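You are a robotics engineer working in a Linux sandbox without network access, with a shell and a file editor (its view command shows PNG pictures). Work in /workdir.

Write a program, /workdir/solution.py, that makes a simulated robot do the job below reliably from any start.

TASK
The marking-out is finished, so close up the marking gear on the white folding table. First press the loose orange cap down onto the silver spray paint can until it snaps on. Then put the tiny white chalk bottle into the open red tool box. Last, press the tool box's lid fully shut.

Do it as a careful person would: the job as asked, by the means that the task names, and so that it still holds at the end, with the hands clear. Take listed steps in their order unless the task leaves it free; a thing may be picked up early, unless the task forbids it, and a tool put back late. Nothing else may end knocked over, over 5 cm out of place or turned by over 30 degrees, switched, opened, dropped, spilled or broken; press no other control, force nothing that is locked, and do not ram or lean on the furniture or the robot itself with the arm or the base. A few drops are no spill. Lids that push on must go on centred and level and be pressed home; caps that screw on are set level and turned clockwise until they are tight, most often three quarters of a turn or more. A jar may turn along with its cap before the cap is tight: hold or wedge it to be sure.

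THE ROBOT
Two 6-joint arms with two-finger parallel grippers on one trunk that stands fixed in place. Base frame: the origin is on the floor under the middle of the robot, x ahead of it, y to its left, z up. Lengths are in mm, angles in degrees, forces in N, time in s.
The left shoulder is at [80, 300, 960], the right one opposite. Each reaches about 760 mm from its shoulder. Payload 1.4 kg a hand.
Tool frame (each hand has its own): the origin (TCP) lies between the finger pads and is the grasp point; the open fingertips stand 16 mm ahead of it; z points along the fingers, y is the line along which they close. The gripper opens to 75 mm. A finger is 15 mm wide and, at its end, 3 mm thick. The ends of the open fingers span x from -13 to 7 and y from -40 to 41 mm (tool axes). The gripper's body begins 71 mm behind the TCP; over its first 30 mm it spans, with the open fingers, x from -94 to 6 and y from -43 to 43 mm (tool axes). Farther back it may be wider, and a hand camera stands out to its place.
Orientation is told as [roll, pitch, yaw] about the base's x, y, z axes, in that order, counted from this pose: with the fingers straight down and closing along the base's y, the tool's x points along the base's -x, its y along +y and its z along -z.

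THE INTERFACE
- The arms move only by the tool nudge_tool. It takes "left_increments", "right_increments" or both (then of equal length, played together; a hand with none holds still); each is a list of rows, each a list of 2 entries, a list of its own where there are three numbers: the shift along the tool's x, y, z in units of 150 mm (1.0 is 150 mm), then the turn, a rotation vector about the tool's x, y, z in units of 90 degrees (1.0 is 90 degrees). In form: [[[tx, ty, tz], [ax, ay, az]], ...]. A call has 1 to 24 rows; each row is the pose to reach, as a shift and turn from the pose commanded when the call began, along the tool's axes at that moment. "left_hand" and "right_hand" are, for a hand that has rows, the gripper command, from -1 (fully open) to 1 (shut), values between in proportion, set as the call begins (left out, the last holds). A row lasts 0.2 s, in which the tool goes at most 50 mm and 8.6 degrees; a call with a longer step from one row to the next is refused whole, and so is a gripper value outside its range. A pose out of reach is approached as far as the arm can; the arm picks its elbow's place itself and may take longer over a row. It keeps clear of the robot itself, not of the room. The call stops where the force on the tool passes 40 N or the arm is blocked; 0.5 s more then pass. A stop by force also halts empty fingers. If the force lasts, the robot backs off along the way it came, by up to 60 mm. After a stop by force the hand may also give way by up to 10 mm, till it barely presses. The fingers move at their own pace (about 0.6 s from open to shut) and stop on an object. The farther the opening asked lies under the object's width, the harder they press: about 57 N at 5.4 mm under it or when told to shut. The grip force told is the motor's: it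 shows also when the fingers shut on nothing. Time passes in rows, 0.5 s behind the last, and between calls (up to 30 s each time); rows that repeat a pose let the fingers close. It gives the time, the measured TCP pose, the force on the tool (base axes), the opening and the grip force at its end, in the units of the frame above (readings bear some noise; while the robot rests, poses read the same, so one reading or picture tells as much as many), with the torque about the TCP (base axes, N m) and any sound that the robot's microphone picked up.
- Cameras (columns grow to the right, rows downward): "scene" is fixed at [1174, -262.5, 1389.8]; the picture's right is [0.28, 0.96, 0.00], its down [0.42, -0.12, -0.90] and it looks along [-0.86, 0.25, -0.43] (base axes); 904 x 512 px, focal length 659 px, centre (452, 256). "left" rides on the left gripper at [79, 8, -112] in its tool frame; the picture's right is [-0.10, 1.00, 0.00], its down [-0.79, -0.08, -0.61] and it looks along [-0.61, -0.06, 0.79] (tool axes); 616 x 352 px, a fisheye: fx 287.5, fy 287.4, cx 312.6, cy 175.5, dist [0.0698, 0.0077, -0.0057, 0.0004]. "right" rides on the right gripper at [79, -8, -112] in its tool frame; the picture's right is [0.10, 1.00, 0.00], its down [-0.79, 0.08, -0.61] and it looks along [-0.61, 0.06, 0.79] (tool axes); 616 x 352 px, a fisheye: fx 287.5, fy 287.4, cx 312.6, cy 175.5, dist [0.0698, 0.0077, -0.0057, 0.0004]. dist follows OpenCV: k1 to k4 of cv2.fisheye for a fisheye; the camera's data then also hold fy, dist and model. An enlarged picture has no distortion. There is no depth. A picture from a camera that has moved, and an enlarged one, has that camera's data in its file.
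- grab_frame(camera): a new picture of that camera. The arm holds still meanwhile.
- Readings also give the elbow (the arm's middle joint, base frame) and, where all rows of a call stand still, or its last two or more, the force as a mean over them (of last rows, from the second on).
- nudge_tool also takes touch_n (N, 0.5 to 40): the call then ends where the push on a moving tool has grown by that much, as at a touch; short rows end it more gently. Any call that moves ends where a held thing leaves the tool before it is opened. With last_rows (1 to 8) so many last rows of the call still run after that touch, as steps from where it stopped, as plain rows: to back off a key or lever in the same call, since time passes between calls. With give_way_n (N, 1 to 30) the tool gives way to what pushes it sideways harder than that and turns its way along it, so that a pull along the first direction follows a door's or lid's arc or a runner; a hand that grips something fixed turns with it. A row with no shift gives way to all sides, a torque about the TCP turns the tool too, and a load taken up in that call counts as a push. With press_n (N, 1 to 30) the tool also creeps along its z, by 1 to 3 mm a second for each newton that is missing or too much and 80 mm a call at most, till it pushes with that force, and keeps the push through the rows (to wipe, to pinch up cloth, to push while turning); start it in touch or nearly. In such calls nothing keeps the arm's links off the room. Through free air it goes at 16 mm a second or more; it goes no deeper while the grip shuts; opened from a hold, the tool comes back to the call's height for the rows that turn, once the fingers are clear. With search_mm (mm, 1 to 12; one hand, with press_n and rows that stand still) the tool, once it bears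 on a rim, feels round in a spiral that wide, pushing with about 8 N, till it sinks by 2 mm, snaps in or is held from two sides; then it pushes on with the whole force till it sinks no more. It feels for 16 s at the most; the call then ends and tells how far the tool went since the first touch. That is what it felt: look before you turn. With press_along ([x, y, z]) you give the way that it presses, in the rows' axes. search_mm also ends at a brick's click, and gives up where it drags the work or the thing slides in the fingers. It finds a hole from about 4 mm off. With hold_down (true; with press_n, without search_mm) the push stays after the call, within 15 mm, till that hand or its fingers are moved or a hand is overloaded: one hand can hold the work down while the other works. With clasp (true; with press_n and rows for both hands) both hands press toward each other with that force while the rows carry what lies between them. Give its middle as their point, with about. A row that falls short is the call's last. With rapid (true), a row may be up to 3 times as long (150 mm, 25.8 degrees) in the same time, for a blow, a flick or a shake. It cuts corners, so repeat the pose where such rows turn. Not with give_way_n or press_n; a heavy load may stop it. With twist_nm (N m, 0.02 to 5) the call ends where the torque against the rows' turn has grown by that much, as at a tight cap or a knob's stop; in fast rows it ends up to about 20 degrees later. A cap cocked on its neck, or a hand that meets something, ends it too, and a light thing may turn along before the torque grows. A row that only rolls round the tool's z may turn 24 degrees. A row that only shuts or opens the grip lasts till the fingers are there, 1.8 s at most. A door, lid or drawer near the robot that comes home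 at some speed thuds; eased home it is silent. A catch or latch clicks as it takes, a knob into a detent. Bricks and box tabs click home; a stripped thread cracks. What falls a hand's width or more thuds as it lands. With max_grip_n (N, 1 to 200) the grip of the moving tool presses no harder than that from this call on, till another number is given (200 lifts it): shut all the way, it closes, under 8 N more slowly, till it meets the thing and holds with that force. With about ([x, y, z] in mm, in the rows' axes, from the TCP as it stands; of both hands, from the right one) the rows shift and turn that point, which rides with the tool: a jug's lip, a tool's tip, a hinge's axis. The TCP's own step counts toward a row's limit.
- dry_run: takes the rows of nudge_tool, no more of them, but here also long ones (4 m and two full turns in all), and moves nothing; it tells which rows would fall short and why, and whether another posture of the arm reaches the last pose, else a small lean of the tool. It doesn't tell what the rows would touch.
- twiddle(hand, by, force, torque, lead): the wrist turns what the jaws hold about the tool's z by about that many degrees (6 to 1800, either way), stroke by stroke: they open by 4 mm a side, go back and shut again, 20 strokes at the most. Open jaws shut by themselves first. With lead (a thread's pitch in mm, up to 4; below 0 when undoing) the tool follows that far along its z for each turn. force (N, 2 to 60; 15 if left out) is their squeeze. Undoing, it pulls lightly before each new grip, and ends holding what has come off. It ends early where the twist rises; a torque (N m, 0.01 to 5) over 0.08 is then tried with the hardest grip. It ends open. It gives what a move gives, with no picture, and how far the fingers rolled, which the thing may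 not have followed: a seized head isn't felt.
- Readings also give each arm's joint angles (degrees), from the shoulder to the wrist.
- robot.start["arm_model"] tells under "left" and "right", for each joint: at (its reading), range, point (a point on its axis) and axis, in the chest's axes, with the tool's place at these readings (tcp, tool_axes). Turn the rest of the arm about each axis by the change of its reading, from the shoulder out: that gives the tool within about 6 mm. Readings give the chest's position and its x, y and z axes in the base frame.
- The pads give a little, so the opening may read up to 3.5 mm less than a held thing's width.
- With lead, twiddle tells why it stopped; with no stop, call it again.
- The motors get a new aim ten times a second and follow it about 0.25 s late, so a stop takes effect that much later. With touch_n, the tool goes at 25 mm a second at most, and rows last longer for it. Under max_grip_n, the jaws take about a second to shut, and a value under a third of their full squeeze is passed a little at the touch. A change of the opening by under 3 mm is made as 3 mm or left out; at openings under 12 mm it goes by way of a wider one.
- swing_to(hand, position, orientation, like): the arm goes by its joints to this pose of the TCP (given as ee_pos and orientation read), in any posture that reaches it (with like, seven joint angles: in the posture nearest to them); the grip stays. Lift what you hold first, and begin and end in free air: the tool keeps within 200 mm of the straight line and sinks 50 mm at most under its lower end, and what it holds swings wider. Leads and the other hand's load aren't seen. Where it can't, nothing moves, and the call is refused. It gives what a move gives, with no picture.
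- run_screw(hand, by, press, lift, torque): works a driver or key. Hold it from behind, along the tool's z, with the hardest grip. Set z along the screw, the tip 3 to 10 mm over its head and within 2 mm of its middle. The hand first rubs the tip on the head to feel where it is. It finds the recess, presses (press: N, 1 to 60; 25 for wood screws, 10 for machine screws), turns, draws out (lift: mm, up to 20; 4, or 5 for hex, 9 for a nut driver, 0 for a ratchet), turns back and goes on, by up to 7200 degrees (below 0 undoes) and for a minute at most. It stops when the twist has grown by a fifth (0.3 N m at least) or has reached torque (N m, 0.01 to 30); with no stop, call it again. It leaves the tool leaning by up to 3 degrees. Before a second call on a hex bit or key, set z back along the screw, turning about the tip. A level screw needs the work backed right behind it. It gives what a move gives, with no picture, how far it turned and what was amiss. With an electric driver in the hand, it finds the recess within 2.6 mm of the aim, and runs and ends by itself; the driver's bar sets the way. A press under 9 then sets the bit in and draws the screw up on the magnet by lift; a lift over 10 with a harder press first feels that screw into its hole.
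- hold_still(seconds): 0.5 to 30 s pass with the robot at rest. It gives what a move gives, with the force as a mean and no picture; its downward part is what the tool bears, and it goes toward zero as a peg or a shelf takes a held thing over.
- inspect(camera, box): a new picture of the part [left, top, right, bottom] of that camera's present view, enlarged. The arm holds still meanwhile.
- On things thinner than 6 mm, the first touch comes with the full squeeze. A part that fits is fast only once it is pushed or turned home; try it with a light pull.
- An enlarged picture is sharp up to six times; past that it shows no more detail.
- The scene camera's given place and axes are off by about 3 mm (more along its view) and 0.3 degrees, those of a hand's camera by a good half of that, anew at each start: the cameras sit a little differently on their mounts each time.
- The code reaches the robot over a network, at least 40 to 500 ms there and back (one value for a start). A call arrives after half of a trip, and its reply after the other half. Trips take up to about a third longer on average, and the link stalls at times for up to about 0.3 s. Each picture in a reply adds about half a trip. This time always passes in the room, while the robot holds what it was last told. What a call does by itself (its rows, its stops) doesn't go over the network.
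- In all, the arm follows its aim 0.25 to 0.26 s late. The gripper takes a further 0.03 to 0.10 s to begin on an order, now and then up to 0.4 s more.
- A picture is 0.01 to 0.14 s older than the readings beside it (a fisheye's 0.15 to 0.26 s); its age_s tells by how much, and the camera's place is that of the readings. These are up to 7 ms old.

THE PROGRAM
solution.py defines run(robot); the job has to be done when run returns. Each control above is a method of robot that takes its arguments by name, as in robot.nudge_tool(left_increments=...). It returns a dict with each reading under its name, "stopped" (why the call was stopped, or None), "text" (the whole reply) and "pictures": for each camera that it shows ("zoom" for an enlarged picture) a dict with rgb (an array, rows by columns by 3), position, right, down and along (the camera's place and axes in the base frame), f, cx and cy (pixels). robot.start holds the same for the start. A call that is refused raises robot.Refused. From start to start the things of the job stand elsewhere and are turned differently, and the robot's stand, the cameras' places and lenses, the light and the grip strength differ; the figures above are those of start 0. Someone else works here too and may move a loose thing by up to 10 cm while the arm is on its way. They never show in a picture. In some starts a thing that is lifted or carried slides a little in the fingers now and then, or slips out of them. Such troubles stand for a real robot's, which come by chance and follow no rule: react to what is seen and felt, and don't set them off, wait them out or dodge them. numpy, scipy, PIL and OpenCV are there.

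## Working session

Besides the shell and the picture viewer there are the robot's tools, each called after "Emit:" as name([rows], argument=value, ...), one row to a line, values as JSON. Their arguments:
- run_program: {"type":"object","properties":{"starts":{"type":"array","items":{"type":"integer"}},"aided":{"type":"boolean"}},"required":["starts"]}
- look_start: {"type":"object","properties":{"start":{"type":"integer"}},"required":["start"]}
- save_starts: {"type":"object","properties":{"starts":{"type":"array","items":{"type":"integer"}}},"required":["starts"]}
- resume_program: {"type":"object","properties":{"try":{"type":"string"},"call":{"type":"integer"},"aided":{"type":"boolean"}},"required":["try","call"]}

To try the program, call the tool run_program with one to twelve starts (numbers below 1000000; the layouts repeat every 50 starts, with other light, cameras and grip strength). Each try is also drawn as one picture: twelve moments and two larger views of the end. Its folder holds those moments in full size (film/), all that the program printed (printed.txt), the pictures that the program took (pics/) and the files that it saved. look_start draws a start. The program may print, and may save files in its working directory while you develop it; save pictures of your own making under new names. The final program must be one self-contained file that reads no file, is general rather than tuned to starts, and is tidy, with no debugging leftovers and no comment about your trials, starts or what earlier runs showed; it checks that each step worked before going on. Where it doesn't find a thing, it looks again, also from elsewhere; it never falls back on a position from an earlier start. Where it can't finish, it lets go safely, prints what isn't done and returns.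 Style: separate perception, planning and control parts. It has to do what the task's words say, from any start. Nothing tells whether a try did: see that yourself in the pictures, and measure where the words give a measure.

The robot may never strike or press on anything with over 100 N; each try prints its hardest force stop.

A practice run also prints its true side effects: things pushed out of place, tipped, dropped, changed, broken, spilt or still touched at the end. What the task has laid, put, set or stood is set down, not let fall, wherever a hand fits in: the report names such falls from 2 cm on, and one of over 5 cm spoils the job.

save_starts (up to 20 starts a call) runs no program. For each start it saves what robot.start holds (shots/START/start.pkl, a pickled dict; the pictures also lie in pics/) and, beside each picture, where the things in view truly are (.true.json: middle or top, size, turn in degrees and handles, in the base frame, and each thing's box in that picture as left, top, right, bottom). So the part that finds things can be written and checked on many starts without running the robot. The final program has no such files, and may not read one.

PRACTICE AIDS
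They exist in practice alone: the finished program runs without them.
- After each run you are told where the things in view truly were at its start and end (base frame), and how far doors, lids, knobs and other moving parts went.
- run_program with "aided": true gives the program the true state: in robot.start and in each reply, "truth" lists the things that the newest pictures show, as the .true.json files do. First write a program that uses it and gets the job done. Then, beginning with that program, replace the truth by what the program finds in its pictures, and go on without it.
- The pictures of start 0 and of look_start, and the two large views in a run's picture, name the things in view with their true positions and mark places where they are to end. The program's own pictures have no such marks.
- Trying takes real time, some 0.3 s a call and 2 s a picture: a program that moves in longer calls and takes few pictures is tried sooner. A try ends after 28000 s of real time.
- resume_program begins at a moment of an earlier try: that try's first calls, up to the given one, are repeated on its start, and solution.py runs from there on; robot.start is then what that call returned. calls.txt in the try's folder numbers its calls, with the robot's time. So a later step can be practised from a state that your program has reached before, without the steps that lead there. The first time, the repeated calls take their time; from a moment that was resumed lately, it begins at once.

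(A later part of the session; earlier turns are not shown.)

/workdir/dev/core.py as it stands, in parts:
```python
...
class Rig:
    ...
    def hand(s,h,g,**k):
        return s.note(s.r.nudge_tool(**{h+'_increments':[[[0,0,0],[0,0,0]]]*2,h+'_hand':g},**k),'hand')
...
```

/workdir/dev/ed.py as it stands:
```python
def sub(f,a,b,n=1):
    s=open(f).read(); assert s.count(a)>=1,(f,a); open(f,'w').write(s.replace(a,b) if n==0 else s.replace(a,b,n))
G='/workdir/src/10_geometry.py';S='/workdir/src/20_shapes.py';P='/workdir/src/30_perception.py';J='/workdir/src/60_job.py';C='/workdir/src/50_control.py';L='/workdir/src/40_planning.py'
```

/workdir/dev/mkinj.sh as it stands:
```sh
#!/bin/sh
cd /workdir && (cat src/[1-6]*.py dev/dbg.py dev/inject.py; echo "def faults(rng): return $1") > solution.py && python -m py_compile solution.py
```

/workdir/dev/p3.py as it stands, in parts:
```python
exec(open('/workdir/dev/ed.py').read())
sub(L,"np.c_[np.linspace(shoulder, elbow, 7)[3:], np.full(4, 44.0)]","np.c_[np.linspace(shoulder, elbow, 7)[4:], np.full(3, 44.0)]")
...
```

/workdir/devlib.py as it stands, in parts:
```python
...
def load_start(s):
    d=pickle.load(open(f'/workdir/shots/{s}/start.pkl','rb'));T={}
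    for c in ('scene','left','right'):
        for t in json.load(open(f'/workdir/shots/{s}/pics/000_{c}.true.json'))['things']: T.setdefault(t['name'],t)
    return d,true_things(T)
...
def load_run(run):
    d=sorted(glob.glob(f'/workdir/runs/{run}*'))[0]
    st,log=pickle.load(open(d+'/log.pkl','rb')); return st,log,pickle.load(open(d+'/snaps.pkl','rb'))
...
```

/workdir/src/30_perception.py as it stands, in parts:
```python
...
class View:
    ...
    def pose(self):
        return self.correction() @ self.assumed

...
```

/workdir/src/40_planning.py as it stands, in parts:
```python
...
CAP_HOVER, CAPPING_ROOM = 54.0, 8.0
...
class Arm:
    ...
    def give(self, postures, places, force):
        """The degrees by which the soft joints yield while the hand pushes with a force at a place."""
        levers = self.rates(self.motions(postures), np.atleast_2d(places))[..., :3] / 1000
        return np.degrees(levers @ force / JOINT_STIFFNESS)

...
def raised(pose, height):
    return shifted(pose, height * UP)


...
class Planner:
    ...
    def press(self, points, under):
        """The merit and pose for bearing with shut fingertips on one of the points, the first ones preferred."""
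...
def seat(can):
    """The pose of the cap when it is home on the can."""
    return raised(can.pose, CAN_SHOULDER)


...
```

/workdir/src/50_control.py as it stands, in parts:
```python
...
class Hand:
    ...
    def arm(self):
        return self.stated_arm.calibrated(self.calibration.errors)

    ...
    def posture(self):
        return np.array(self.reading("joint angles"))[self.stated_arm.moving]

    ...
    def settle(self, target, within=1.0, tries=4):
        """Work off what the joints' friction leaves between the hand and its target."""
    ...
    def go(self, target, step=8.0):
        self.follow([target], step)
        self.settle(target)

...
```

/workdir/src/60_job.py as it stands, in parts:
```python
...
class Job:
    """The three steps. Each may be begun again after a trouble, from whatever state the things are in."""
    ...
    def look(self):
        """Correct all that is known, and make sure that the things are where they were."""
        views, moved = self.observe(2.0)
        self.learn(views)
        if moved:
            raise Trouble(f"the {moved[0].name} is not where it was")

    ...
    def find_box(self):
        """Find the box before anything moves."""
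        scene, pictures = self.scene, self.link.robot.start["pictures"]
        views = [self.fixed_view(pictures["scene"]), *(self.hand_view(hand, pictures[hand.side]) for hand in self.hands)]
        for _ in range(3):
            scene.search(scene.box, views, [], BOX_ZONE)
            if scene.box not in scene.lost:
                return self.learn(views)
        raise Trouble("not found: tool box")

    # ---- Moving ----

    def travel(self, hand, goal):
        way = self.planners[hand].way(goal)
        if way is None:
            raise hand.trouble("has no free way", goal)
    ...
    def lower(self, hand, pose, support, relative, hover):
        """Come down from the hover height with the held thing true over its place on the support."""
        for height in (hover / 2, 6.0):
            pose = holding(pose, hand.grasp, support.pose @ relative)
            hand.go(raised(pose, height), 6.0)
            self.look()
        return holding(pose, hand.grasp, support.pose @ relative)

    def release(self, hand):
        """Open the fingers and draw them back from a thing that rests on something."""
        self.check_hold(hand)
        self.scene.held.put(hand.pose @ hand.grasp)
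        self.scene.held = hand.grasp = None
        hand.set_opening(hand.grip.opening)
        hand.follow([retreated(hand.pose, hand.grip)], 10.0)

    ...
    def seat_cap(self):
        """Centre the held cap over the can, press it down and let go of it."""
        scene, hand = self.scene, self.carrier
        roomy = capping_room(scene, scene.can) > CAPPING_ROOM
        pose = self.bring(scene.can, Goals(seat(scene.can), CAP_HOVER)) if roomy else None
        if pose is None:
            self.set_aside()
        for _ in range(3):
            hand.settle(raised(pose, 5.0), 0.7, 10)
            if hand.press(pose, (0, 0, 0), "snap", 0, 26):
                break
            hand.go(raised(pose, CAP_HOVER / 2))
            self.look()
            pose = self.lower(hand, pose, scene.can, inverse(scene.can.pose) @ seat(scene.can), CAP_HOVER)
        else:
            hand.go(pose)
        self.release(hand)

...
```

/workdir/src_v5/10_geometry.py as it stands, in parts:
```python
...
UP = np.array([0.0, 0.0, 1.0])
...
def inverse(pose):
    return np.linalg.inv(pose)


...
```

```bash
cd /workdir && python - <<'E'
from devlib import *
np.set_printoptions(precision=1,suppress=True,linewidth=200)
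st,log,sn=load_run('031_start59')
class R: start=st; Refused=Exception
job=Job(R()); h=job.hands[0]
for n in list(range(95,106))+list(range(166,175)):
    name,a,r=log[n]
    if name!='nudge_tool': continue
    job.link.readings=r
    print(n+1,a['left_increments'][0],np.array(a['left_increments'][1][0])*150,np.array(a['left_increments'][1][1])*90,'F',np.array(r['left_ft_force']),np.array(r['left_ft_torque']),h.posture,r['left_ee_pos'])
print(log[103][2]['text'])
job.link.readings=log[100][2]
print(h.arm.give(h.posture[None],h.pose[None,:3,3],-15*UP))
print(h.arm.limits)
E
```

```text
96 1 [ 1.3 -1.6  0.4] [-0.2 -0.4  0.5] F [0.3 0.1 1.2] [-0.   0.1 -0. ] [ 40.9   6.  117.6   8.5 101.6  12.1] [403.5, 34.5, 945.3]
97 1 [ 0.4 -0.6 -0.3] [0.1 0.  0.2] F [-0.1  0.4  1.1] [-0.   0.1 -0. ] [ 41.    5.9 117.6   8.5 101.6  12.1] [403.0, 34.1, 945.3]
98 2 [16.1  2.2  3.7] [0.  2.4 0.1] F [0.5 0.1 4. ] [ 0.   0.1 -0. ] [ 41.    6.1 118.5   8.1 101.6  12. ] [400.8, 36.0, 939.7]
99 2 [20.9  2.6  3.4] [-0.6  4.2  0.8] F [-1.9  2.5  5.5] [-0.1 -0.   0. ] [ 41.    6.2 118.3   8.3 101.5  12. ] [400.6, 36.0, 938.9]
100 2 [20.5  2.5  3.6] [-0.6  4.2  0.8] F [-1.4  2.   8.8] [-0.1  0.   0. ] [ 41.1   6.5 118.    8.5 101.4  12.2] [400.6, 34.8, 938.4]
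101 2 [20.5  3.2  3.5] [-0.6  4.2  0.8] F [-3.5  2.4 12.5] [-0.1  0.   0. ] [ 41.    7.  117.4   9.  101.4  12.2] [401.9, 34.9, 937.4]
102 2 [20.7  2.7  3.1] [-0.6  4.2  0.8] F [-4.   3.8 14. ] [-0.2 -0.1  0. ] [ 41.    7.2 117.3   9.5 101.4  12.1] [401.0, 35.2, 936.0]
103 2 [19.9  2.7  3.6] [-0.6  4.2  0.7] F [-1.6  2.7 18. ] [-0.2 -0.1  0. ] [ 41.    7.3 117.2   9.7 101.5  12. ] [400.7, 35.3, 935.0]
104 2 [19.4  2.6  3.8] [-0.6  4.2  0.7] F [-0.9  0.9  1.7] [-0.1 -0.1  0. ] [ 41.    7.1 116.9   7.8 101.9  12.4] [407.8, 31.3, 943.4]
105 1 [ 3.8  0.4 -4.4] [0.4 0.2 0.6] F [ 3.  -1.3  3.1] [-0.1  0.   0. ] [ 41.1   6.9 117.1   8.7 101.9  12.2] [404.2, 33.1, 941.3]
106 3 [-18.   -0.6 -15.4] [-0. -0. -0.] F [ 0.1  0.7 -2.8] [-0.1 -0.1  0.1] [ 41.    6.2 114.8  14.  101.5  11.9] [398.6, 37.1, 948.7]
167 4 [37.6  4.6  9.7] [-0.7  6.1  1.7] F [ 0.1 -0.8  5.7] [0.  0.  0.1] [ 40.3   6.6 116.9  10.4 100.1  11.8] [401.4, 37.5, 939.8]
168 2 [20.5  3.1  3.7] [-0.6  4.1  0.7] F [-2.   1.1  7.4] [-0.1 -0.1  0. ] [ 40.4   6.8 117.2   9.7 100.2  11.8] [401.8, 36.2, 938.9]
169 2 [20.6  3.7  3.4] [-0.6  4.1  0.7] F [-1.3  0.2  8.7] [-0.1 -0.2  0. ] [ 40.2   7.  116.8  10.2 100.1  11.7] [402.5, 37.1, 938.2]
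170 2 [20.4  2.9  3.4] [-0.6  4.2  0.7] F [-3.7  2.7 11.5] [-0.1 -0.2 -0. ] [ 40.4   7.2 116.6  10.7 100.2  11.7] [401.0, 37.1, 936.5]
171 2 [19.4  3.1  4.1] [-0.6  4.2  0.6] F [-2.   1.2 15.5] [-0.1 -0.2  0. ] [ 40.2   7.4 116.4  11.  100.   11.5] [401.8, 37.8, 936.0]
172 2 [19.2  2.5  4. ] [-0.6  4.2  0.6] F [-2.7  0.7 18.9] [-0.1 -0.3  0.1] [ 40.2   7.9 116.2  11.3  99.9  11.5] [401.4, 38.0, 932.9]
173 2 [18.7  2.4  4.2] [-0.6  4.2  0.6] F [0.  0.2 2.7] [-0.1 -0.   0. ] [ 40.2   7.6 115.8   9.9 100.3  11.8] [407.2, 33.7, 941.3]
174 1 [ 2.8  0.6 -3.1] [ 0.1 -0.3 -0.3] F [ 2.7 -3.5  3. ] [ 0.1  0.  -0. ] [ 40.2   7.4 116.1   9.7 100.3  11.9] [406.2, 34.1, 941.4]
175 4 [-19.4  -1.  -17.4] [-0. -0. -0.] F [ 0.7 -0.1 -3. ] [-0.  -0.1 -0. ] [ 40.3   6.7 113.   16.7 100.2  11.9] [399.0, 39.0, 950.4]
clock: 185.7
left_ee_pos: [407.8, 31.3, 943.4]
left_orientation: [-2.2, -49.2, -22.2]
left_ft_force: [-0.9, 0.9, 1.7]
left_ft_torque: [-0.1, -0.06, 0.01]
left_grip_width: 66.5
left_finger_force: 36.4
left_joint angles: [41.0, 7.1, 0.0, 116.9, 7.8, 101.9, 12.4]
left_elbow: [100.0, 265.0, 1222.1]
right_ee_pos: [265.4, -314.6, 1054.8]
right_orientation: [1.2, -28.5, 16.2]
right_ft_force: [0.4, -0.3, 0.2]
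right_ft_torque: [0.01, -0.02, 0.03]
right_grip_width: 75.0
right_finger_force: 0.0
right_joint angles: [-9.9, -26.3, 0.0, 108.6, 72.1, 76.8, -23.4]
right_elbow: [-35.0, -283.0, 1197.2]
left joints allow a turn about the tool's z of: [130.0, -110.0]
chest position: [0.1, 0.1, 959.9]
chest axes: [[1.0, 0.0, 0.0], [0.0, 1.0, 0.0], [0.0, 0.0, 1.0]]
stops so far: 1
stopped in row 2 (left hand): the arm was blocked; the commanded pose is now the measured one
[[ 0.   4.4  4.1 12.4 -1.4 -0.1]]
[[-141.  166.]
 [ -81.  111.]
 [  24.  168.]
 [ -81.   81.]
 [  19.  161.]
 [-111.  111.]]
```

```bash
cd /workdir && python - <<'E'
from devlib import *
np.set_printoptions(precision=1,suppress=True,linewidth=200)
st,log,sn=load_run('031_start59')
last=None
for n in range(88,232):
    name,a,r=log[n]
    for t in r.get('truth',[]) or []:
        if t['name']=='marking paint cap':
            s={k:v for k,v in t.items() if k not in('box','name','size')}
            if s!=last: print(n+1,name,s)
            last=s
    if name=='nudge_tool' and 215<n<226: print(n+1,r['right_ft_force'],r['right_ee_pos'],r.get('heard'))
for s in sn:
    if s[2]=='cap' and s[0]>90 and s[0]<225: print(s[0],s[1],s[3])
E
```

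```text
89 grab_frame {'centre': [405.0, 33.0, 959.0], 'yaw': 46.0, 'tilt': 1, 'foot_top_z': [930.0, 989.0]}
91 nudge_tool {'centre': [406.0, 32.0, 944.0], 'yaw': 46.0, 'tilt': 0, 'foot_top_z': [915.0, 973.0]}
92 nudge_tool {'centre': [406.0, 33.0, 940.0], 'yaw': 46.0, 'tilt': 0, 'foot_top_z': [912.0, 969.0]}
96 nudge_tool {'centre': [405.0, 32.0, 939.0], 'yaw': 46.0, 'tilt': 0, 'foot_top_z': [910.0, 968.0]}
97 nudge_tool {'centre': [405.0, 32.0, 939.0], 'yaw': 46.0, 'tilt': 1, 'foot_top_z': [910.0, 968.0]}
98 nudge_tool {'centre': [403.0, 34.0, 933.0], 'yaw': 46.0, 'tilt': 1, 'foot_top_z': [904.0, 962.0]}
100 nudge_tool {'centre': [403.0, 32.0, 933.0], 'yaw': 46.0, 'tilt': 0, 'foot_top_z': [904.0, 962.0]}
101 nudge_tool {'centre': [404.0, 32.0, 933.0], 'yaw': 46.0, 'tilt': 1, 'foot_top_z': [904.0, 962.0]}
102 nudge_tool {'centre': [404.0, 31.0, 933.0], 'yaw': 46.0, 'tilt': 1, 'foot_top_z': [904.0, 962.0]}
103 nudge_tool {'centre': [405.0, 31.0, 933.0], 'yaw': 46.0, 'tilt': 1, 'foot_top_z': [904.0, 962.0]}
104 nudge_tool {'centre': [409.0, 29.0, 937.0], 'yaw': 46.0, 'tilt': 0, 'foot_top_z': [908.0, 966.0]}
105 nudge_tool {'centre': [406.0, 31.0, 935.0], 'yaw': 46.0, 'tilt': 1, 'foot_top_z': [906.0, 964.0]}
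106 nudge_tool {'centre': [400.0, 35.0, 942.0], 'yaw': 45.0, 'tilt': 3, 'foot_top_z': [911.0, 972.0]}
107 nudge_tool {'centre': [400.0, 35.0, 953.0], 'yaw': 45.0, 'tilt': 2, 'foot_top_z': [923.0, 983.0]}
108 nudge_tool {'centre': [401.0, 33.0, 959.0], 'yaw': 45.0, 'tilt': 1, 'foot_top_z': [929.0, 988.0]}
109 nudge_tool {'centre': [402.0, 32.0, 961.0], 'yaw': 45.0, 'tilt': 1, 'foot_top_z': [932.0, 990.0]}
110 nudge_tool {'centre': [404.0, 30.0, 962.0], 'yaw': 45.0, 'tilt': 0, 'foot_top_z': [934.0, 991.0]}
113 grab_frame {'centre': [404.0, 30.0, 963.0], 'yaw': 45.0, 'tilt': 0, 'foot_top_z': [934.0, 991.0]}
114 nudge_tool {'centre': [397.0, 35.0, 949.0], 'yaw': 45.0, 'tilt': 3, 'foot_top_z': [919.0, 980.0]}
115 nudge_tool {'centre': [400.0, 33.0, 952.0], 'yaw': 45.0, 'tilt': 2, 'foot_top_z': [922.0, 982.0]}
116 nudge_tool {'centre': [405.0, 30.0, 959.0], 'yaw': 45.0, 'tilt': 1, 'foot_top_z': [930.0, 988.0]}
121 nudge_tool {'centre': [401.0, 33.0, 936.0], 'yaw': 45.0, 'tilt': 2, 'foot_top_z': [907.0, 966.0]}
122 nudge_tool {'centre': [402.0, 33.0, 936.0], 'yaw': 45.0, 'tilt': 2, 'foot_top_z': [906.0, 965.0]}
123 nudge_tool {'centre': [402.0, 34.0, 936.0], 'yaw': 46.0, 'tilt': 2, 'foot_top_z': [907.0, 965.0]}
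124 nudge_tool {'centre': [404.0, 33.0, 937.0], 'yaw': 46.0, 'tilt': 1, 'foot_top_z': [907.0, 966.0]}
125 nudge_tool {'centre': [405.0, 32.0, 938.0], 'yaw': 46.0, 'tilt': 1, 'foot_top_z': [909.0, 967.0]}
129 nudge_tool {'centre': [406.0, 32.0, 938.0], 'yaw': 46.0, 'tilt': 0, 'foot_top_z': [910.0, 967.0]}
131 nudge_tool {'centre': [406.0, 33.0, 937.0], 'yaw': 46.0, 'tilt': 1, 'foot_top_z': [908.0, 966.0]}
132 nudge_tool {'centre': [406.0, 34.0, 937.0], 'yaw': 46.0, 'tilt': 1, 'foot_top_z': [908.0, 966.0]}
133 nudge_tool {'centre': [404.0, 35.0, 933.0], 'yaw': 46.0, 'tilt': 1, 'foot_top_z': [904.0, 963.0]}
134 nudge_tool {'centre': [404.0, 34.0, 933.0], 'yaw': 46.0, 'tilt': 1, 'foot_top_z': [904.0, 962.0]}
135 nudge_tool {'centre': [405.0, 33.0, 933.0], 'yaw': 46.0, 'tilt': 1, 'foot_top_z': [904.0, 962.0]}
138 nudge_tool {'centre': [409.0, 31.0, 936.0], 'yaw': 46.0, 'tilt': 0, 'foot_top_z': [907.0, 965.0]}
139 nudge_tool {'centre': [407.0, 32.0, 935.0], 'yaw': 46.0, 'tilt': 1, 'foot_top_z': [906.0, 964.0]}
140 nudge_tool {'centre': [401.0, 37.0, 943.0], 'yaw': 46.0, 'tilt': 3, 'foot_top_z': [912.0, 973.0]}
141 nudge_tool {'centre': [403.0, 35.0, 954.0], 'yaw': 46.0, 'tilt': 2, 'foot_top_z': [924.0, 983.0]}
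142 nudge_tool {'centre': [405.0, 33.0, 960.0], 'yaw': 46.0, 'tilt': 1, 'foot_top_z': [931.0, 989.0]}
143 nudge_tool {'centre': [406.0, 32.0, 963.0], 'yaw': 46.0, 'tilt': 0, 'foot_top_z': [934.0, 991.0]}
144 nudge_tool {'centre': [407.0, 31.0, 964.0], 'yaw': 46.0, 'tilt': 0, 'foot_top_z': [935.0, 993.0]}
148 nudge_tool {'centre': [402.0, 35.0, 953.0], 'yaw': 45.0, 'tilt': 2, 'foot_top_z': [923.0, 983.0]}
149 nudge_tool {'centre': [401.0, 35.0, 953.0], 'yaw': 45.0, 'tilt': 2, 'foot_top_z': [923.0, 983.0]}
150 nudge_tool {'centre': [404.0, 33.0, 956.0], 'yaw': 45.0, 'tilt': 1, 'foot_top_z': [926.0, 985.0]}
151 nudge_tool {'centre': [406.0, 32.0, 958.0], 'yaw': 46.0, 'tilt': 1, 'foot_top_z': [929.0, 987.0]}
156 nudge_tool {'centre': [403.0, 35.0, 937.0], 'yaw': 45.0, 'tilt': 2, 'foot_top_z': [907.0, 966.0]}
157 nudge_tool {'centre': [403.0, 34.0, 935.0], 'yaw': 45.0, 'tilt': 2, 'foot_top_z': [906.0, 965.0]}
158 nudge_tool {'centre': [403.0, 33.0, 936.0], 'yaw': 45.0, 'tilt': 1, 'foot_top_z': [906.0, 965.0]}
159 nudge_tool {'centre': [405.0, 32.0, 937.0], 'yaw': 46.0, 'tilt': 0, 'foot_top_z': [908.0, 965.0]}
160 nudge_tool {'centre': [405.0, 32.0, 937.0], 'yaw': 45.0, 'tilt': 0, 'foot_top_z': [908.0, 965.0]}
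163 grab_frame {'centre': [405.0, 32.0, 937.0], 'yaw': 46.0, 'tilt': 0, 'foot_top_z': [908.0, 965.0]}
164 nudge_tool {'centre': [404.0, 33.0, 937.0], 'yaw': 45.0, 'tilt': 0, 'foot_top_z': [908.0, 966.0]}
165 nudge_tool {'centre': [403.0, 33.0, 937.0], 'yaw': 46.0, 'tilt': 1, 'foot_top_z': [908.0, 966.0]}
166 nudge_tool {'centre': [404.0, 32.0, 938.0], 'yaw': 45.0, 'tilt': 1, 'foot_top_z': [909.0, 967.0]}
167 nudge_tool {'centre': [402.0, 34.0, 934.0], 'yaw': 45.0, 'tilt': 1, 'foot_top_z': [904.0, 963.0]}
168 nudge_tool {'centre': [403.0, 33.0, 933.0], 'yaw': 45.0, 'tilt': 1, 'foot_top_z': [904.0, 963.0]}
169 nudge_tool {'centre': [404.0, 33.0, 933.0], 'yaw': 45.0, 'tilt': 1, 'foot_top_z': [904.0, 962.0]}
170 nudge_tool {'centre': [404.0, 32.0, 933.0], 'yaw': 45.0, 'tilt': 1, 'foot_top_z': [904.0, 962.0]}
172 nudge_tool {'centre': [405.0, 32.0, 933.0], 'yaw': 45.0, 'tilt': 1, 'foot_top_z': [904.0, 962.0]}
173 nudge_tool {'centre': [408.0, 30.0, 935.0], 'yaw': 46.0, 'tilt': 0, 'foot_top_z': [906.0, 964.0]}
174 nudge_tool {'centre': [408.0, 31.0, 935.0], 'yaw': 46.0, 'tilt': 0, 'foot_top_z': [906.0, 963.0]}
175 nudge_tool {'centre': [400.0, 37.0, 943.0], 'yaw': 46.0, 'tilt': 3, 'foot_top_z': [912.0, 973.0]}
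176 nudge_tool {'centre': [401.0, 36.0, 955.0], 'yaw': 46.0, 'tilt': 2, 'foot_top_z': [925.0, 984.0]}
177 nudge_tool {'centre': [402.0, 35.0, 957.0], 'yaw': 46.0, 'tilt': 1, 'foot_top_z': [928.0, 986.0]}
178 nudge_tool {'centre': [404.0, 33.0, 960.0], 'yaw': 46.0, 'tilt': 0, 'foot_top_z': [931.0, 988.0]}
180 grab_frame {'centre': [405.0, 33.0, 960.0], 'yaw': 46.0, 'tilt': 0, 'foot_top_z': [931.0, 988.0]}
182 nudge_tool {'centre': [398.0, 38.0, 948.0], 'yaw': 46.0, 'tilt': 3, 'foot_top_z': [917.0, 978.0]}
183 nudge_tool {'centre': [401.0, 36.0, 952.0], 'yaw': 46.0, 'tilt': 2, 'foot_top_z': [922.0, 982.0]}
184 nudge_tool {'centre': [405.0, 33.0, 956.0], 'yaw': 46.0, 'tilt': 1, 'foot_top_z': [927.0, 986.0]}
185 nudge_tool {'centre': [405.0, 32.0, 958.0], 'yaw': 46.0, 'tilt': 1, 'foot_top_z': [929.0, 987.0]}
186 nudge_tool {'centre': [405.0, 33.0, 960.0], 'yaw': 46.0, 'tilt': 1, 'foot_top_z': [931.0, 989.0]}
187 inspect {'centre': [405.0, 32.0, 960.0], 'yaw': 46.0, 'tilt': 1, 'foot_top_z': [931.0, 989.0]}
190 nudge_tool {'centre': [401.0, 35.0, 937.0], 'yaw': 45.0, 'tilt': 2, 'foot_top_z': [908.0, 967.0]}
191 nudge_tool {'centre': [402.0, 34.0, 935.0], 'yaw': 45.0, 'tilt': 2, 'foot_top_z': [906.0, 965.0]}
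192 nudge_tool {'centre': [402.0, 34.0, 935.0], 'yaw': 45.0, 'tilt': 2, 'foot_top_z': [906.0, 964.0]}
193 nudge_tool {'centre': [403.0, 33.0, 936.0], 'yaw': 45.0, 'tilt': 1, 'foot_top_z': [907.0, 965.0]}
194 nudge_tool {'centre': [403.0, 33.0, 936.0], 'yaw': 46.0, 'tilt': 1, 'foot_top_z': [907.0, 965.0]}
198 nudge_tool {'centre': [404.0, 33.0, 935.0], 'yaw': 46.0, 'tilt': 1, 'foot_top_z': [906.0, 964.0]}
199 nudge_tool {'centre': [405.0, 32.0, 935.0], 'yaw': 46.0, 'tilt': 1, 'foot_top_z': [906.0, 964.0]}
200 nudge_tool {'centre': [405.0, 32.0, 935.0], 'yaw': 46.0, 'tilt': 0, 'foot_top_z': [906.0, 963.0]}
217 [-5.2, -4.9, -2.8] [408.6, 21.4, 1008.0] None
221 [6.4, 4.7, 2.0] [403.6, 17.5, 973.0] None
222 [0.2, 0.2, -1.8] [403.4, 17.2, 972.6] None
223 [6.7, 2.8, -0.3] [402.6, 18.5, 977.2] None
224 nudge_tool {'centre': [406.0, 33.0, 935.0], 'yaw': 46.0, 'tilt': 0, 'foot_top_z': [906.0, 963.0]}
224 [-2.7, -3.0, 2.4] [400.9, 16.7, 970.8] snap
225 nudge_tool {'centre': [405.0, 32.0, 935.0], 'yaw': 46.0, 'tilt': 0, 'foot_top_z': [906.0, 963.0]}
225 [2.7, 3.8, 1.1] [403.0, 18.1, 971.5] None
226 [-1.0, -0.5, -2.4] [403.9, 18.5, 1001.1] None
95 held [410.8  28.6 912.6  -0.4   0.8]
95 joint [410.   29.  913.1  -0.4   0.7]
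113 held [409.9  26.  934.7  -0.1  -0.5]
113 joint [409.1  26.4 935.4  -0.2  -0.8]
120 held [410.   25.7 931.2   0.4   0.5]
120 joint [409.3  26.1 931.9   0.4   0.2]
128 held [410.4  28.  910.8  -0.2   1. ]
128 joint [410.   28.2 911.3  -0.1   0.4]
147 held [412.6  26.6 936.   -0.4  -0.5]
147 joint [411.9  27.  936.8  -0.5  -0.8]
155 held [411.3  28.1 930.4   0.5   0.6]
155 joint [410.7  28.4 931.    0.4   0.3]
163 held [409.6  28.3 908.5   0.    0.6]
163 joint [409.6  28.4 909.6   0.1  -0.6]
181 held [409.7  28.9 931.9  -0.5   0.3]
181 joint [408.9  29.3 932.6  -0.6   0. ]
189 held [410.5  28.5 932.    0.4   0.4]
189 joint [409.9  28.8 932.7   0.2  -0.1]
197 held [407.5  29.7 908.2   0.6   1.3]
197 joint [407.2  29.9 908.7   0.6   0.9]
204 check [409.1  28.2 907.7  -0.    0.5]
212 check [409.4  28.5 909.9  -0.1  -0.1]
220 check [409.1  27.8 909.2   0.8   0.3]
```

```bash
cd /workdir && for d in runs/02[2-9]* runs/03*; do f=$d/debug.txt; [ -f $f ] && echo "$(basename $d) $(grep -E '^\S+ \S+ press' $f | grep -m1 snap | sed 's/  */ /g' | cut -d' ' -f4-8) | $(grep -m1 -E 'plan.*height=38' $f | grep -o 'z\[.*')  | $(grep -c 'blocked' $f)"; done
```

```text
022_start1 2.0 [-2.6 1.2 0.9] snapclick |   | 1
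022_start11 14.0 [-1.6 -1. -2.1] snap |   | 0
022_start12 14.0 [-0.8 -1.9 -2.2] snap |   | 0
022_start22 11.0 [-0.3 -0.5 -0.5] snap |   | 0
022_start25 14.0 [-2.9 0.9 -4. ] |   | 0
022_start7 2.0 [-0. -0.7 2.2] snapclick |   | 0
023_start1  |   | 0
024_start1 2.0 [-1.9 2.7 0.8] snapclick |   | 1
024_start13 14.0 [-1.6 -1.1 -2.5] snap |   | 0
024_start14 14.0 [-3.1 -0.8 -5.3] snap |   | 0
024_start15 14.0 [-1.9 0.6 -2. ] |   | 0
024_start16 14.0 [-2. -0.4 -3. ] |   | 0
024_start7 14.0 [-1.9 -1.1 -1.4] snap |   | 0
025_start2  | z[0.04, 0.17, -0.98]  | 0
025_start9  |   | 0
026_start2 14.0 [-1.4 1.3 -3. ] | z[0.04, 0.17, -0.98]  | 0
026_start9 11.0 [-2.2 1. -3.4] snap | z[0.26, -0.72, -0.64]  | 2
027_start17 14.0 [-0.8 -2.2 -5.1] snap | z[0.13, -0.11, -0.98]  | 0
027_start18 14.0 [-1.1 -0.8 -1.3] snap | z[0.25, -0.43, -0.87]  | 0
027_start19 14.0 [-0.7 -0.1 -2.1] snap | z[0.14, -0.4, -0.91]  | 0
027_start2 20.0 [-0.6 1.2 -7.8] snap | z[0.04, 0.17, -0.98]  | 0
027_start9 14.0 [-1.8 0.9 -3.7] snap | z[0.26, -0.72, -0.64]  | 0
028_start20  | z[-0.0, -0.42, -0.91]  | 0
028_start21  | z[0.3, -0.3, -0.91]  | 0
028_start23  | z[0.04, -0.42, -0.91]  | 0
029_start20 14.0 [-1.2 1.7 -3.2] thudsnap | z[-0.0, -0.42, -0.91]  | 0
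029_start21 17.0 [-0.3 1.3 -4. ] | z[0.32, -0.56, -0.77]  | 0
029_start23 14.0 [-2.3 -1.2 -5. ] | z[0.04, -0.42, -0.91]  | 0
029_start24 11.0 [-1.7 0.3 -2.6] thudsnap | z[-0.14, -0.4, -0.91]  | 0
030_start26 14.0 [-1.4 1.5 -4. ] | z[0.29, -0.5, -0.82]  | 0
030_start27 14.0 [-0.5 0.6 -0.7] snap | z[-0.0, -0.42, -0.91]  | 0
030_start52 14.0 [-2.4 -0.1 -3.2] snap | z[-0.07, 0.25, -0.97]  | 0
030_start9 14.0 [-1.4 1. -4.5] snap | z[0.32, -0.69, -0.64]  | 1
031_start102 14.0 [-2.2 0.2 -2.9] snap | z[-0.04, 0.25, -0.97]  | 0
031_start59 2.0 [-2. -1.4 -1.2] snap | z[0.26, -0.72, -0.64]  | 3
```

```bash
cd /workdir && python - <<'E'
exec(open('/workdir/dev/ed.py').read())
sub(J,'''        """Centre the held cap over the can, press it down and let go of it."""''','''        """Centre the held cap over the can and press it down. If it does not snap, leave it seated for the fingertips."""''')
sub(J,'''        for _ in range(3):
            hand.settle(raised(pose, 5.0), 0.7, 10)
            if hand.press(pose, (0, 0, 0), "snap", 0, 26):
                break
            hand.go(raised(pose, CAP_HOVER / 2))
            self.look()
            pose = self.lower(hand, pose, scene.can, inverse(scene.can.pose) @ seat(scene.can), CAP_HOVER)
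        else:
            hand.go(pose)
        self.release(hand)
''','''        hand.settle(raised(pose, 5.0), 0.7, 10)
        if not hand.press(pose, (0, 0, 0), "snap", 0, 26):
            hand.go(self.lower(hand, pose, scene.can, inverse(scene.can.pose) @ seat(scene.can), CAP_HOVER))
        self.release(hand)
''')
E
dev/mkinj.sh "[[('slip','cap',1.0),('slip','bottle',1.0)],[('move','cap','cap',rng.uniform(40,100)),('move','bottle','bottle',rng.uniform(40,100))],[('move','cap','can',rng.uniform(40,100)),('move','bottle','tool box',rng.uniform(40,100))]][int(rng.integers(3))]"
python - <<'E'
import sys; sys.path.insert(0,'/workdir')
from devlib import *
for n in range(30):
    st,T=load_start(n); k=int(abs(st['left_ee_pos'][0]*10+st['right_ee_pos'][1]*70)); rng=np.random.default_rng(k)
    [rng.uniform(40,100) for _ in range(4)]; print(n,int(rng.integers(3)),end='; ')
E
```

```text
0 2; 1 1; 2 1; 3 0; 4 2; 5 0; 6 2; 7 0; 8 0; 9 0; 10 1; 11 0; 12 2; 13 2; 14 2; 15 1; 16 1; 17 2; 18 0; 19 1; 20 2; 21 2; 22 1; 23 0; 24 0; 25 2; 26 0; 27 1; 28 0; 29 2; 
```

Emit:
run_program(starts=[3,5,10,15,4,6], aided=true)

```text
start 3: the program ran to its end; ended at 310 s after 208 calls; force stops 0; side effects: none; picture: runs/032_start3/film.png
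truly, at the start (base frame, mm): marking paint can middle [379.0, 79.0, 842.0], turned -87.0 degrees; chalk bottle middle [295.0, -49.0, 777.0], turned 165.0 degrees; tool box middle [530.0, -40.0, 801.0], turned -90.0 degrees; tool box lid middle [705.0, -40.0, 957.0], turned to 105.0 degrees (shut 0.0, open 105.0); delivery note middle [420.0, 340.0, 740.0], its own corners [[346.0, 181.0, 740.0], [552.0, 225.0, 740.0], [494.0, 499.0, 740.0], [288.0, 455.0, 740.0]], 100% lying open; travel mug lid middle [600.0, 465.0, 938.0], turned 0.0 degrees; travel mug middle [600.0, 465.0, 833.0], turned 0.0 degrees; marking paint cap middle [260.0, 100.0, 768.0], turned 0.0 degrees; white screw carton middle [472.0, -515.0, 875.0], turned -4.0 degrees; anchor box middle [810.0, 220.0, 777.0], turned -12.0 degrees; folding plan table middle [578.0, 667.0, 370.0], turned 0.0 degrees; orange carton back flap middle [744.0, -490.0, 918.0], turned to 118.0 degrees (shut 0.0, open 200.0)
truly, at the end (base frame, mm): marking paint can middle [379.0, 79.0, 842.0], turned -87.0 degrees; tool box middle [530.0, -40.0, 801.0], turned -90.0 degrees; tool box lid middle [529.0, -40.0, 907.0], turned to -0.0 degrees (shut 0.0, open 105.0); marking paint cap middle [379.0, 79.0, 933.0], turned 47.0 degrees; white screw carton middle [472.0, -515.0, 875.0], turned -4.0 degrees; delivery note middle [420.0, 340.0, 740.0], its own corners [[346.0, 181.0, 740.0], [552.0, 225.0, 740.0], [494.0, 499.0, 740.0], [288.0, 455.0, 740.0]], 100% lying open; travel mug lid middle [600.0, 465.0, 938.0], turned 0.0 degrees; travel mug middle [600.0, 465.0, 833.0], turned 0.0 degrees
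truly, parts that move: tool box lid turns from 0 (shut) to 105 (open) degrees: 105 at the start, -0 to 105 on the way, -0 at the end; orange carton back flap turns from 0 (shut) to 200 (open) degrees: 118 at the start, 118 to 118 on the way, 118 at the end; site radio volume dial turns from 0 (shut) to 120 (open) degrees: 0 at the start, 0 to 0 on the way, 0 at the end; site radio tuning dial turns from 0 (shut) to 180 (open) degrees: 0 at the start, 0 to 0 on the way, 0 at the end
faults [('slip', 'cap', 1.0), ('slip', 'bottle', 1.0)]
INJECTED slip of cap at [ 387.   86. 1001.] call 34
cap_can: the left hand was stopped: the held thing left the tool
INJECTED slip of bottle at [537. -32. 811.] call 120
stow_bottle: the right hand was stopped: the held thing left the tool

start 5: the program ran to its end; ended at 325 s after 183 calls; force stops 0; side effects: chalk bottle was let fall 4 cm into its place; picture: runs/032_start5/film.png
truly, at the start (base frame, mm): marking paint can middle [360.0, 130.0, 842.0], turned -131.0 degrees; chalk bottle middle [270.0, -44.0, 777.0], turned -168.0 degrees; tool box middle [530.0, 10.0, 801.0], turned -90.0 degrees; tool box lid middle [705.0, 10.0, 957.0], turned to 105.0 degrees (shut 0.0, open 105.0); delivery note middle [420.0, 390.0, 740.0], its own corners [[346.0, 231.0, 740.0], [552.0, 275.0, 740.0], [494.0, 549.0, 740.0], [288.0, 505.0, 740.0]], 100% lying open; marking paint cap middle [260.0, 150.0, 768.0], turned 0.0 degrees; white screw carton middle [472.0, -465.0, 875.0], turned -4.0 degrees; travel mug lid middle [600.0, 515.0, 938.0], turned 0.0 degrees; travel mug middle [600.0, 515.0, 833.0], turned 0.0 degrees; orange carton back flap middle [744.0, -440.0, 918.0], turned to 118.0 degrees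 (shut 0.0, open 200.0); anchor box middle [810.0, 270.0, 777.0], turned -12.0 degrees; small grey table middle [575.0, -570.0, 370.0], turned 0.0 degrees
truly, at the end (base frame, mm): marking paint can middle [360.0, 130.0, 842.0], turned -131.0 degrees; tool box middle [517.0, 10.0, 801.0], turned -93.0 degrees; tool box lid middle [516.0, 10.0, 907.0], turned to -0.0 degrees (shut 0.0, open 105.0); marking paint cap middle [360.0, 130.0, 933.0], turned -29.0 degrees; white screw carton middle [472.0, -465.0, 875.0], turned -4.0 degrees; delivery note middle [420.0, 390.0, 740.0], its own corners [[346.0, 231.0, 740.0], [552.0, 275.0, 740.0], [494.0, 549.0, 740.0], [288.0, 505.0, 740.0]], 100% lying open; travel mug lid middle [600.0, 515.0, 938.0], turned 0.0 degrees; travel mug middle [600.0, 515.0, 833.0], turned 0.0 degrees
truly, parts that move: tool box lid turns from 0 (shut) to 105 (open) degrees: 105 at the start, -0 to 105 on the way, -0 at the end; orange carton back flap turns from 0 (shut) to 200 (open) degrees: 118 at the start, 118 to 118 on the way, 118 at the end; site radio tuning dial turns from 0 (shut) to 180 (open) degrees: 0 at the start, 0 to 0 on the way, 0 at the end; site radio volume dial turns from 0 (shut) to 120 (open) degrees: 0 at the start, 0 to 0 on the way, 0 at the end
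faults [('slip', 'cap', 1.0), ('slip', 'bottle', 1.0)]
INJECTED slip of cap at [358. 119. 998.] call 40
cap_can: the right hand was stopped: the held thing left the tool
INJECTED slip of bottle at [529.  -4. 814.] call 124
stow_bottle: the right hand was stopped: the held thing left the tool

start 10: the program ran to its end; ended at 366 s after 189 calls; force stops 0; side effects: none; picture: runs/032_start10/film.png
truly, at the start (base frame, mm): marking paint can middle [366.0, 85.0, 842.0], turned 100.0 degrees; chalk bottle middle [331.0, -155.0, 777.0], turned -168.0 degrees; tool box middle [530.0, -90.0, 801.0], turned -90.0 degrees; tool box lid middle [705.0, -90.0, 957.0], turned to 105.0 degrees (shut 0.0, open 105.0); delivery note middle [420.0, 290.0, 740.0], its own corners [[346.0, 131.0, 740.0], [552.0, 175.0, 740.0], [494.0, 449.0, 740.0], [288.0, 405.0, 740.0]], 100% lying open; travel mug lid middle [600.0, 415.0, 938.0], turned 0.0 degrees; travel mug middle [600.0, 415.0, 833.0], turned 0.0 degrees; white screw carton middle [472.0, -565.0, 875.0], turned -4.0 degrees; marking paint cap middle [260.0, 50.0, 768.0], turned 0.0 degrees; folding plan table middle [578.0, 617.0, 370.0], turned 0.0 degrees; site radio volume dial middle [814.0, -267.0, 838.0], turned to 0.0 degrees (shut 0.0, open 120.0); orange carton back flap middle [744.0, -540.0, 918.0], turned to 118.0 degrees (shut 0.0, open 200.0); anchor box middle [810.0, 170.0, 777.0], turned -12.0 degrees
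truly, at the end (base frame, mm): marking paint can middle [366.0, 85.0, 842.0], turned 100.0 degrees; tool box middle [529.0, -89.0, 801.0], turned -90.0 degrees; tool box lid middle [528.0, -89.0, 907.0], turned to -0.0 degrees (shut 0.0, open 105.0); marking paint cap middle [366.0, 85.0, 933.0], turned -46.0 degrees; delivery note middle [420.0, 290.0, 740.0], its own corners [[346.0, 131.0, 740.0], [552.0, 175.0, 740.0], [494.0, 449.0, 740.0], [288.0, 405.0, 740.0]], 100% lying open; travel mug lid middle [600.0, 415.0, 938.0], turned 0.0 degrees; white screw carton middle [472.0, -565.0, 875.0], turned -4.0 degrees; travel mug middle [600.0, 415.0, 833.0], turned 0.0 degrees
truly, parts that move: tool box lid turns from 0 (shut) to 105 (open) degrees: 105 at the start, -0 to 105 on the way, -0 at the end; site radio volume dial turns from 0 (shut) to 120 (open) degrees: 0 at the start, 0 to 0 on the way, 0 at the end; orange carton back flap turns from 0 (shut) to 200 (open) degrees: 118 at the start, 118 to 118 on the way, 118 at the end; site radio tuning dial turns from 0 (shut) to 180 (open) degrees: 0 at the start, 0 to 0 on the way, 0 at the end
faults [('move', 'cap', 'cap', 75.82660332988982), ('move', 'bottle', 'bottle', 60.93299862060512)]
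INJECTED belief shift of cap [  9. -75.] call 8
cap_can: the cap is not where it was
INJECTED belief shift of bottle [46. 40.] call 86
stow_bottle: the bottle is not where it was

start 15: the program ran to its end; ended at 385 s after 188 calls; force stops 0; side effects: none; picture: runs/032_start15/film.png
truly, at the start (base frame, mm): marking paint can middle [360.0, 70.0, 842.0], turned 0.0 degrees; chalk bottle middle [369.0, -26.0, 777.0], turned -34.0 degrees; tool box middle [530.0, -90.0, 801.0], turned -90.0 degrees; tool box lid middle [705.0, -90.0, 957.0], turned to 105.0 degrees (shut 0.0, open 105.0); delivery note middle [420.0, 290.0, 740.0], its own corners [[346.0, 131.0, 740.0], [552.0, 175.0, 740.0], [494.0, 449.0, 740.0], [288.0, 405.0, 740.0]], 100% lying open; travel mug lid middle [600.0, 415.0, 938.0], turned 0.0 degrees; travel mug middle [600.0, 415.0, 833.0], turned 0.0 degrees; white screw carton middle [472.0, -565.0, 875.0], turned -4.0 degrees; marking paint cap middle [260.0, 50.0, 768.0], turned 0.0 degrees; folding plan table middle [578.0, 617.0, 370.0], turned 0.0 degrees; orange carton back flap middle [744.0, -540.0, 918.0], turned to 118.0 degrees (shut 0.0, open 200.0); anchor box middle [810.0, 170.0, 777.0], turned -12.0 degrees
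truly, at the end (base frame, mm): marking paint can middle [360.0, 70.0, 842.0], turned 0.0 degrees; tool box middle [529.0, -89.0, 801.0], turned -91.0 degrees; tool box lid middle [528.0, -89.0, 907.0], turned to -0.0 degrees (shut 0.0, open 105.0); marking paint cap middle [360.0, 70.0, 933.0], turned -35.0 degrees; delivery note middle [420.0, 290.0, 740.0], its own corners [[346.0, 131.0, 740.0], [552.0, 175.0, 740.0], [494.0, 449.0, 740.0], [288.0, 405.0, 740.0]], 100% lying open; travel mug lid middle [600.0, 415.0, 938.0], turned 0.0 degrees; white screw carton middle [472.0, -565.0, 875.0], turned -4.0 degrees; travel mug middle [600.0, 415.0, 833.0], turned 0.0 degrees
truly, parts that move: tool box lid turns from 0 (shut) to 105 (open) degrees: 105 at the start, -0 to 105 on the way, -0 at the end; orange carton back flap turns from 0 (shut) to 200 (open) degrees: 118 at the start, 118 to 118 on the way, 118 at the end; site radio tuning dial turns from 0 (shut) to 180 (open) degrees: 0 at the start, 0 to 0 on the way, 0 at the end; site radio volume dial turns from 0 (shut) to 120 (open) degrees: 0 at the start, 0 to 0 on the way, 0 at the end
faults [('move', 'cap', 'cap', 41.33257888199657), ('move', 'bottle', 'bottle', 66.62682812559422)]
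INJECTED belief shift of cap [ 13. -39.] call 9
cap_can: the cap is not in the fingers
INJECTED belief shift of bottle [-66.  -9.] call 88
stow_bottle: the bottle is not where it was

start 4: the program ran to its end; ended at 410 s after 249 calls; force stops 0; side effects: none; picture: runs/032_start4/film.png
truly, at the start (base frame, mm): marking paint can middle [421.0, 90.0, 842.0], turned 100.0 degrees; chalk bottle middle [439.0, -145.0, 777.0], turned 83.0 degrees; tool box middle [580.0, -40.0, 801.0], turned -90.0 degrees; tool box lid middle [755.0, -40.0, 957.0], turned to 105.0 degrees (shut 0.0, open 105.0); delivery note middle [470.0, 340.0, 740.0], its own corners [[396.0, 181.0, 740.0], [602.0, 225.0, 740.0], [544.0, 499.0, 740.0], [338.0, 455.0, 740.0]], 100% lying open; marking paint cap middle [310.0, 100.0, 768.0], turned 0.0 degrees; travel mug lid middle [650.0, 465.0, 938.0], turned 0.0 degrees; travel mug middle [650.0, 465.0, 833.0], turned 0.0 degrees; white screw carton middle [522.0, -515.0, 875.0], turned -4.0 degrees
truly, at the end (base frame, mm): marking paint can middle [421.0, 90.0, 842.0], turned 100.0 degrees; tool box middle [583.0, -40.0, 801.0], turned -89.0 degrees; tool box lid middle [582.0, -40.0, 907.0], turned to -0.0 degrees (shut 0.0, open 105.0); marking paint cap middle [421.0, 90.0, 933.0], turned 61.0 degrees; delivery note middle [470.0, 340.0, 740.0], its own corners [[396.0, 181.0, 740.0], [602.0, 225.0, 740.0], [544.0, 499.0, 740.0], [338.0, 455.0, 740.0]], 100% lying open; white screw carton middle [522.0, -515.0, 875.0], turned -4.0 degrees; travel mug lid middle [650.0, 465.0, 938.0], turned 0.0 degrees
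truly, parts that move: tool box lid turns from 0 (shut) to 105 (open) degrees: 105 at the start, -0 to 105 on the way, -0 at the end; orange carton back flap turns from 0 (shut) to 200 (open) degrees: 118 at the start, 118 to 118 on the way, 118 at the end; site radio tuning dial turns from 0 (shut) to 180 (open) degrees: 0 at the start, 0 to 0 on the way, 0 at the end; site radio volume dial turns from 0 (shut) to 120 (open) degrees: 0 at the start, 0 to 0 on the way, 0 at the end
faults [('move', 'cap', 'can', 45.390336426876196), ('move', 'bottle', 'tool box', 50.41895180836583)]
INJECTED belief shift of can [ -8. -45.] call 8
cap_can: the can is not where it was
INJECTED belief shift of tool box [ 1. 50.] call 70
shut_lid: the left hand missed the lid
shut_lid: the right hand missed the lid
shut_lid: the left hand missed the lid
shut_lid: the right hand was stopped: stopped in row 17 (right hand): the held thing left the tool; the commanded pose is now the measured one

start 6: the program ran to its end; ended at 335 s after 194 calls; force stops 0; side effects: none; picture: runs/032_start6/film.png
truly, at the start (base frame, mm): marking paint can middle [367.0, 79.0, 842.0], turned 25.0 degrees; chalk bottle middle [358.0, -44.0, 777.0], turned 132.0 degrees; tool box middle [530.0, -40.0, 801.0], turned -90.0 degrees; tool box lid middle [705.0, -40.0, 957.0], turned to 105.0 degrees (shut 0.0, open 105.0); delivery note middle [420.0, 340.0, 740.0], its own corners [[346.0, 181.0, 740.0], [552.0, 225.0, 740.0], [494.0, 499.0, 740.0], [288.0, 455.0, 740.0]], 100% lying open; marking paint cap middle [260.0, 100.0, 768.0], turned 0.0 degrees; travel mug lid middle [600.0, 465.0, 938.0], turned 0.0 degrees; travel mug middle [600.0, 465.0, 833.0], turned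 0.0 degrees; white screw carton middle [472.0, -515.0, 875.0], turned -4.0 degrees; anchor box middle [810.0, 220.0, 777.0], turned -12.0 degrees; orange carton back flap middle [744.0, -490.0, 918.0], turned to 118.0 degrees (shut 0.0, open 200.0); folding plan table middle [578.0, 667.0, 370.0], turned 0.0 degrees
truly, at the end (base frame, mm): marking paint can middle [367.0, 79.0, 842.0], turned 25.0 degrees; tool box middle [529.0, -39.0, 801.0], turned -90.0 degrees; tool box lid middle [528.0, -39.0, 907.0], turned to -0.0 degrees (shut 0.0, open 105.0); marking paint cap middle [367.0, 79.0, 933.0], turned -28.0 degrees; delivery note middle [420.0, 340.0, 740.0], its own corners [[346.0, 181.0, 740.0], [552.0, 225.0, 740.0], [494.0, 499.0, 740.0], [288.0, 455.0, 740.0]], 100% lying open; white screw carton middle [472.0, -515.0, 875.0], turned -4.0 degrees; travel mug lid middle [600.0, 465.0, 938.0], turned 0.0 degrees; travel mug middle [600.0, 465.0, 833.0], turned 0.0 degrees
truly, parts that move: tool box lid turns from 0 (shut) to 105 (open) degrees: 105 at the start, -0 to 105 on the way, -0 at the end; orange carton back flap turns from 0 (shut) to 200 (open) degrees: 118 at the start, 118 to 118 on the way, 118 at the end; site radio tuning dial turns from 0 (shut) to 180 (open) degrees: 0 at the start, 0 to 0 on the way, 0 at the end; site radio volume dial turns from 0 (shut) to 120 (open) degrees: 0 at the start, 0 to 0 on the way, 0 at the end
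faults [('move', 'cap', 'can', 88.04674110044945), ('move', 'bottle', 'tool box', 62.86099749818293)]
INJECTED belief shift of can [-72. -51.] call 8
cap_can: the can is not where it was
INJECTED belief shift of tool box [  4. -63.] call 77
stow_bottle: the right hand was stopped: stopped in row 6 (right hand): the held thing left the tool; the commanded pose is now the measured one
```

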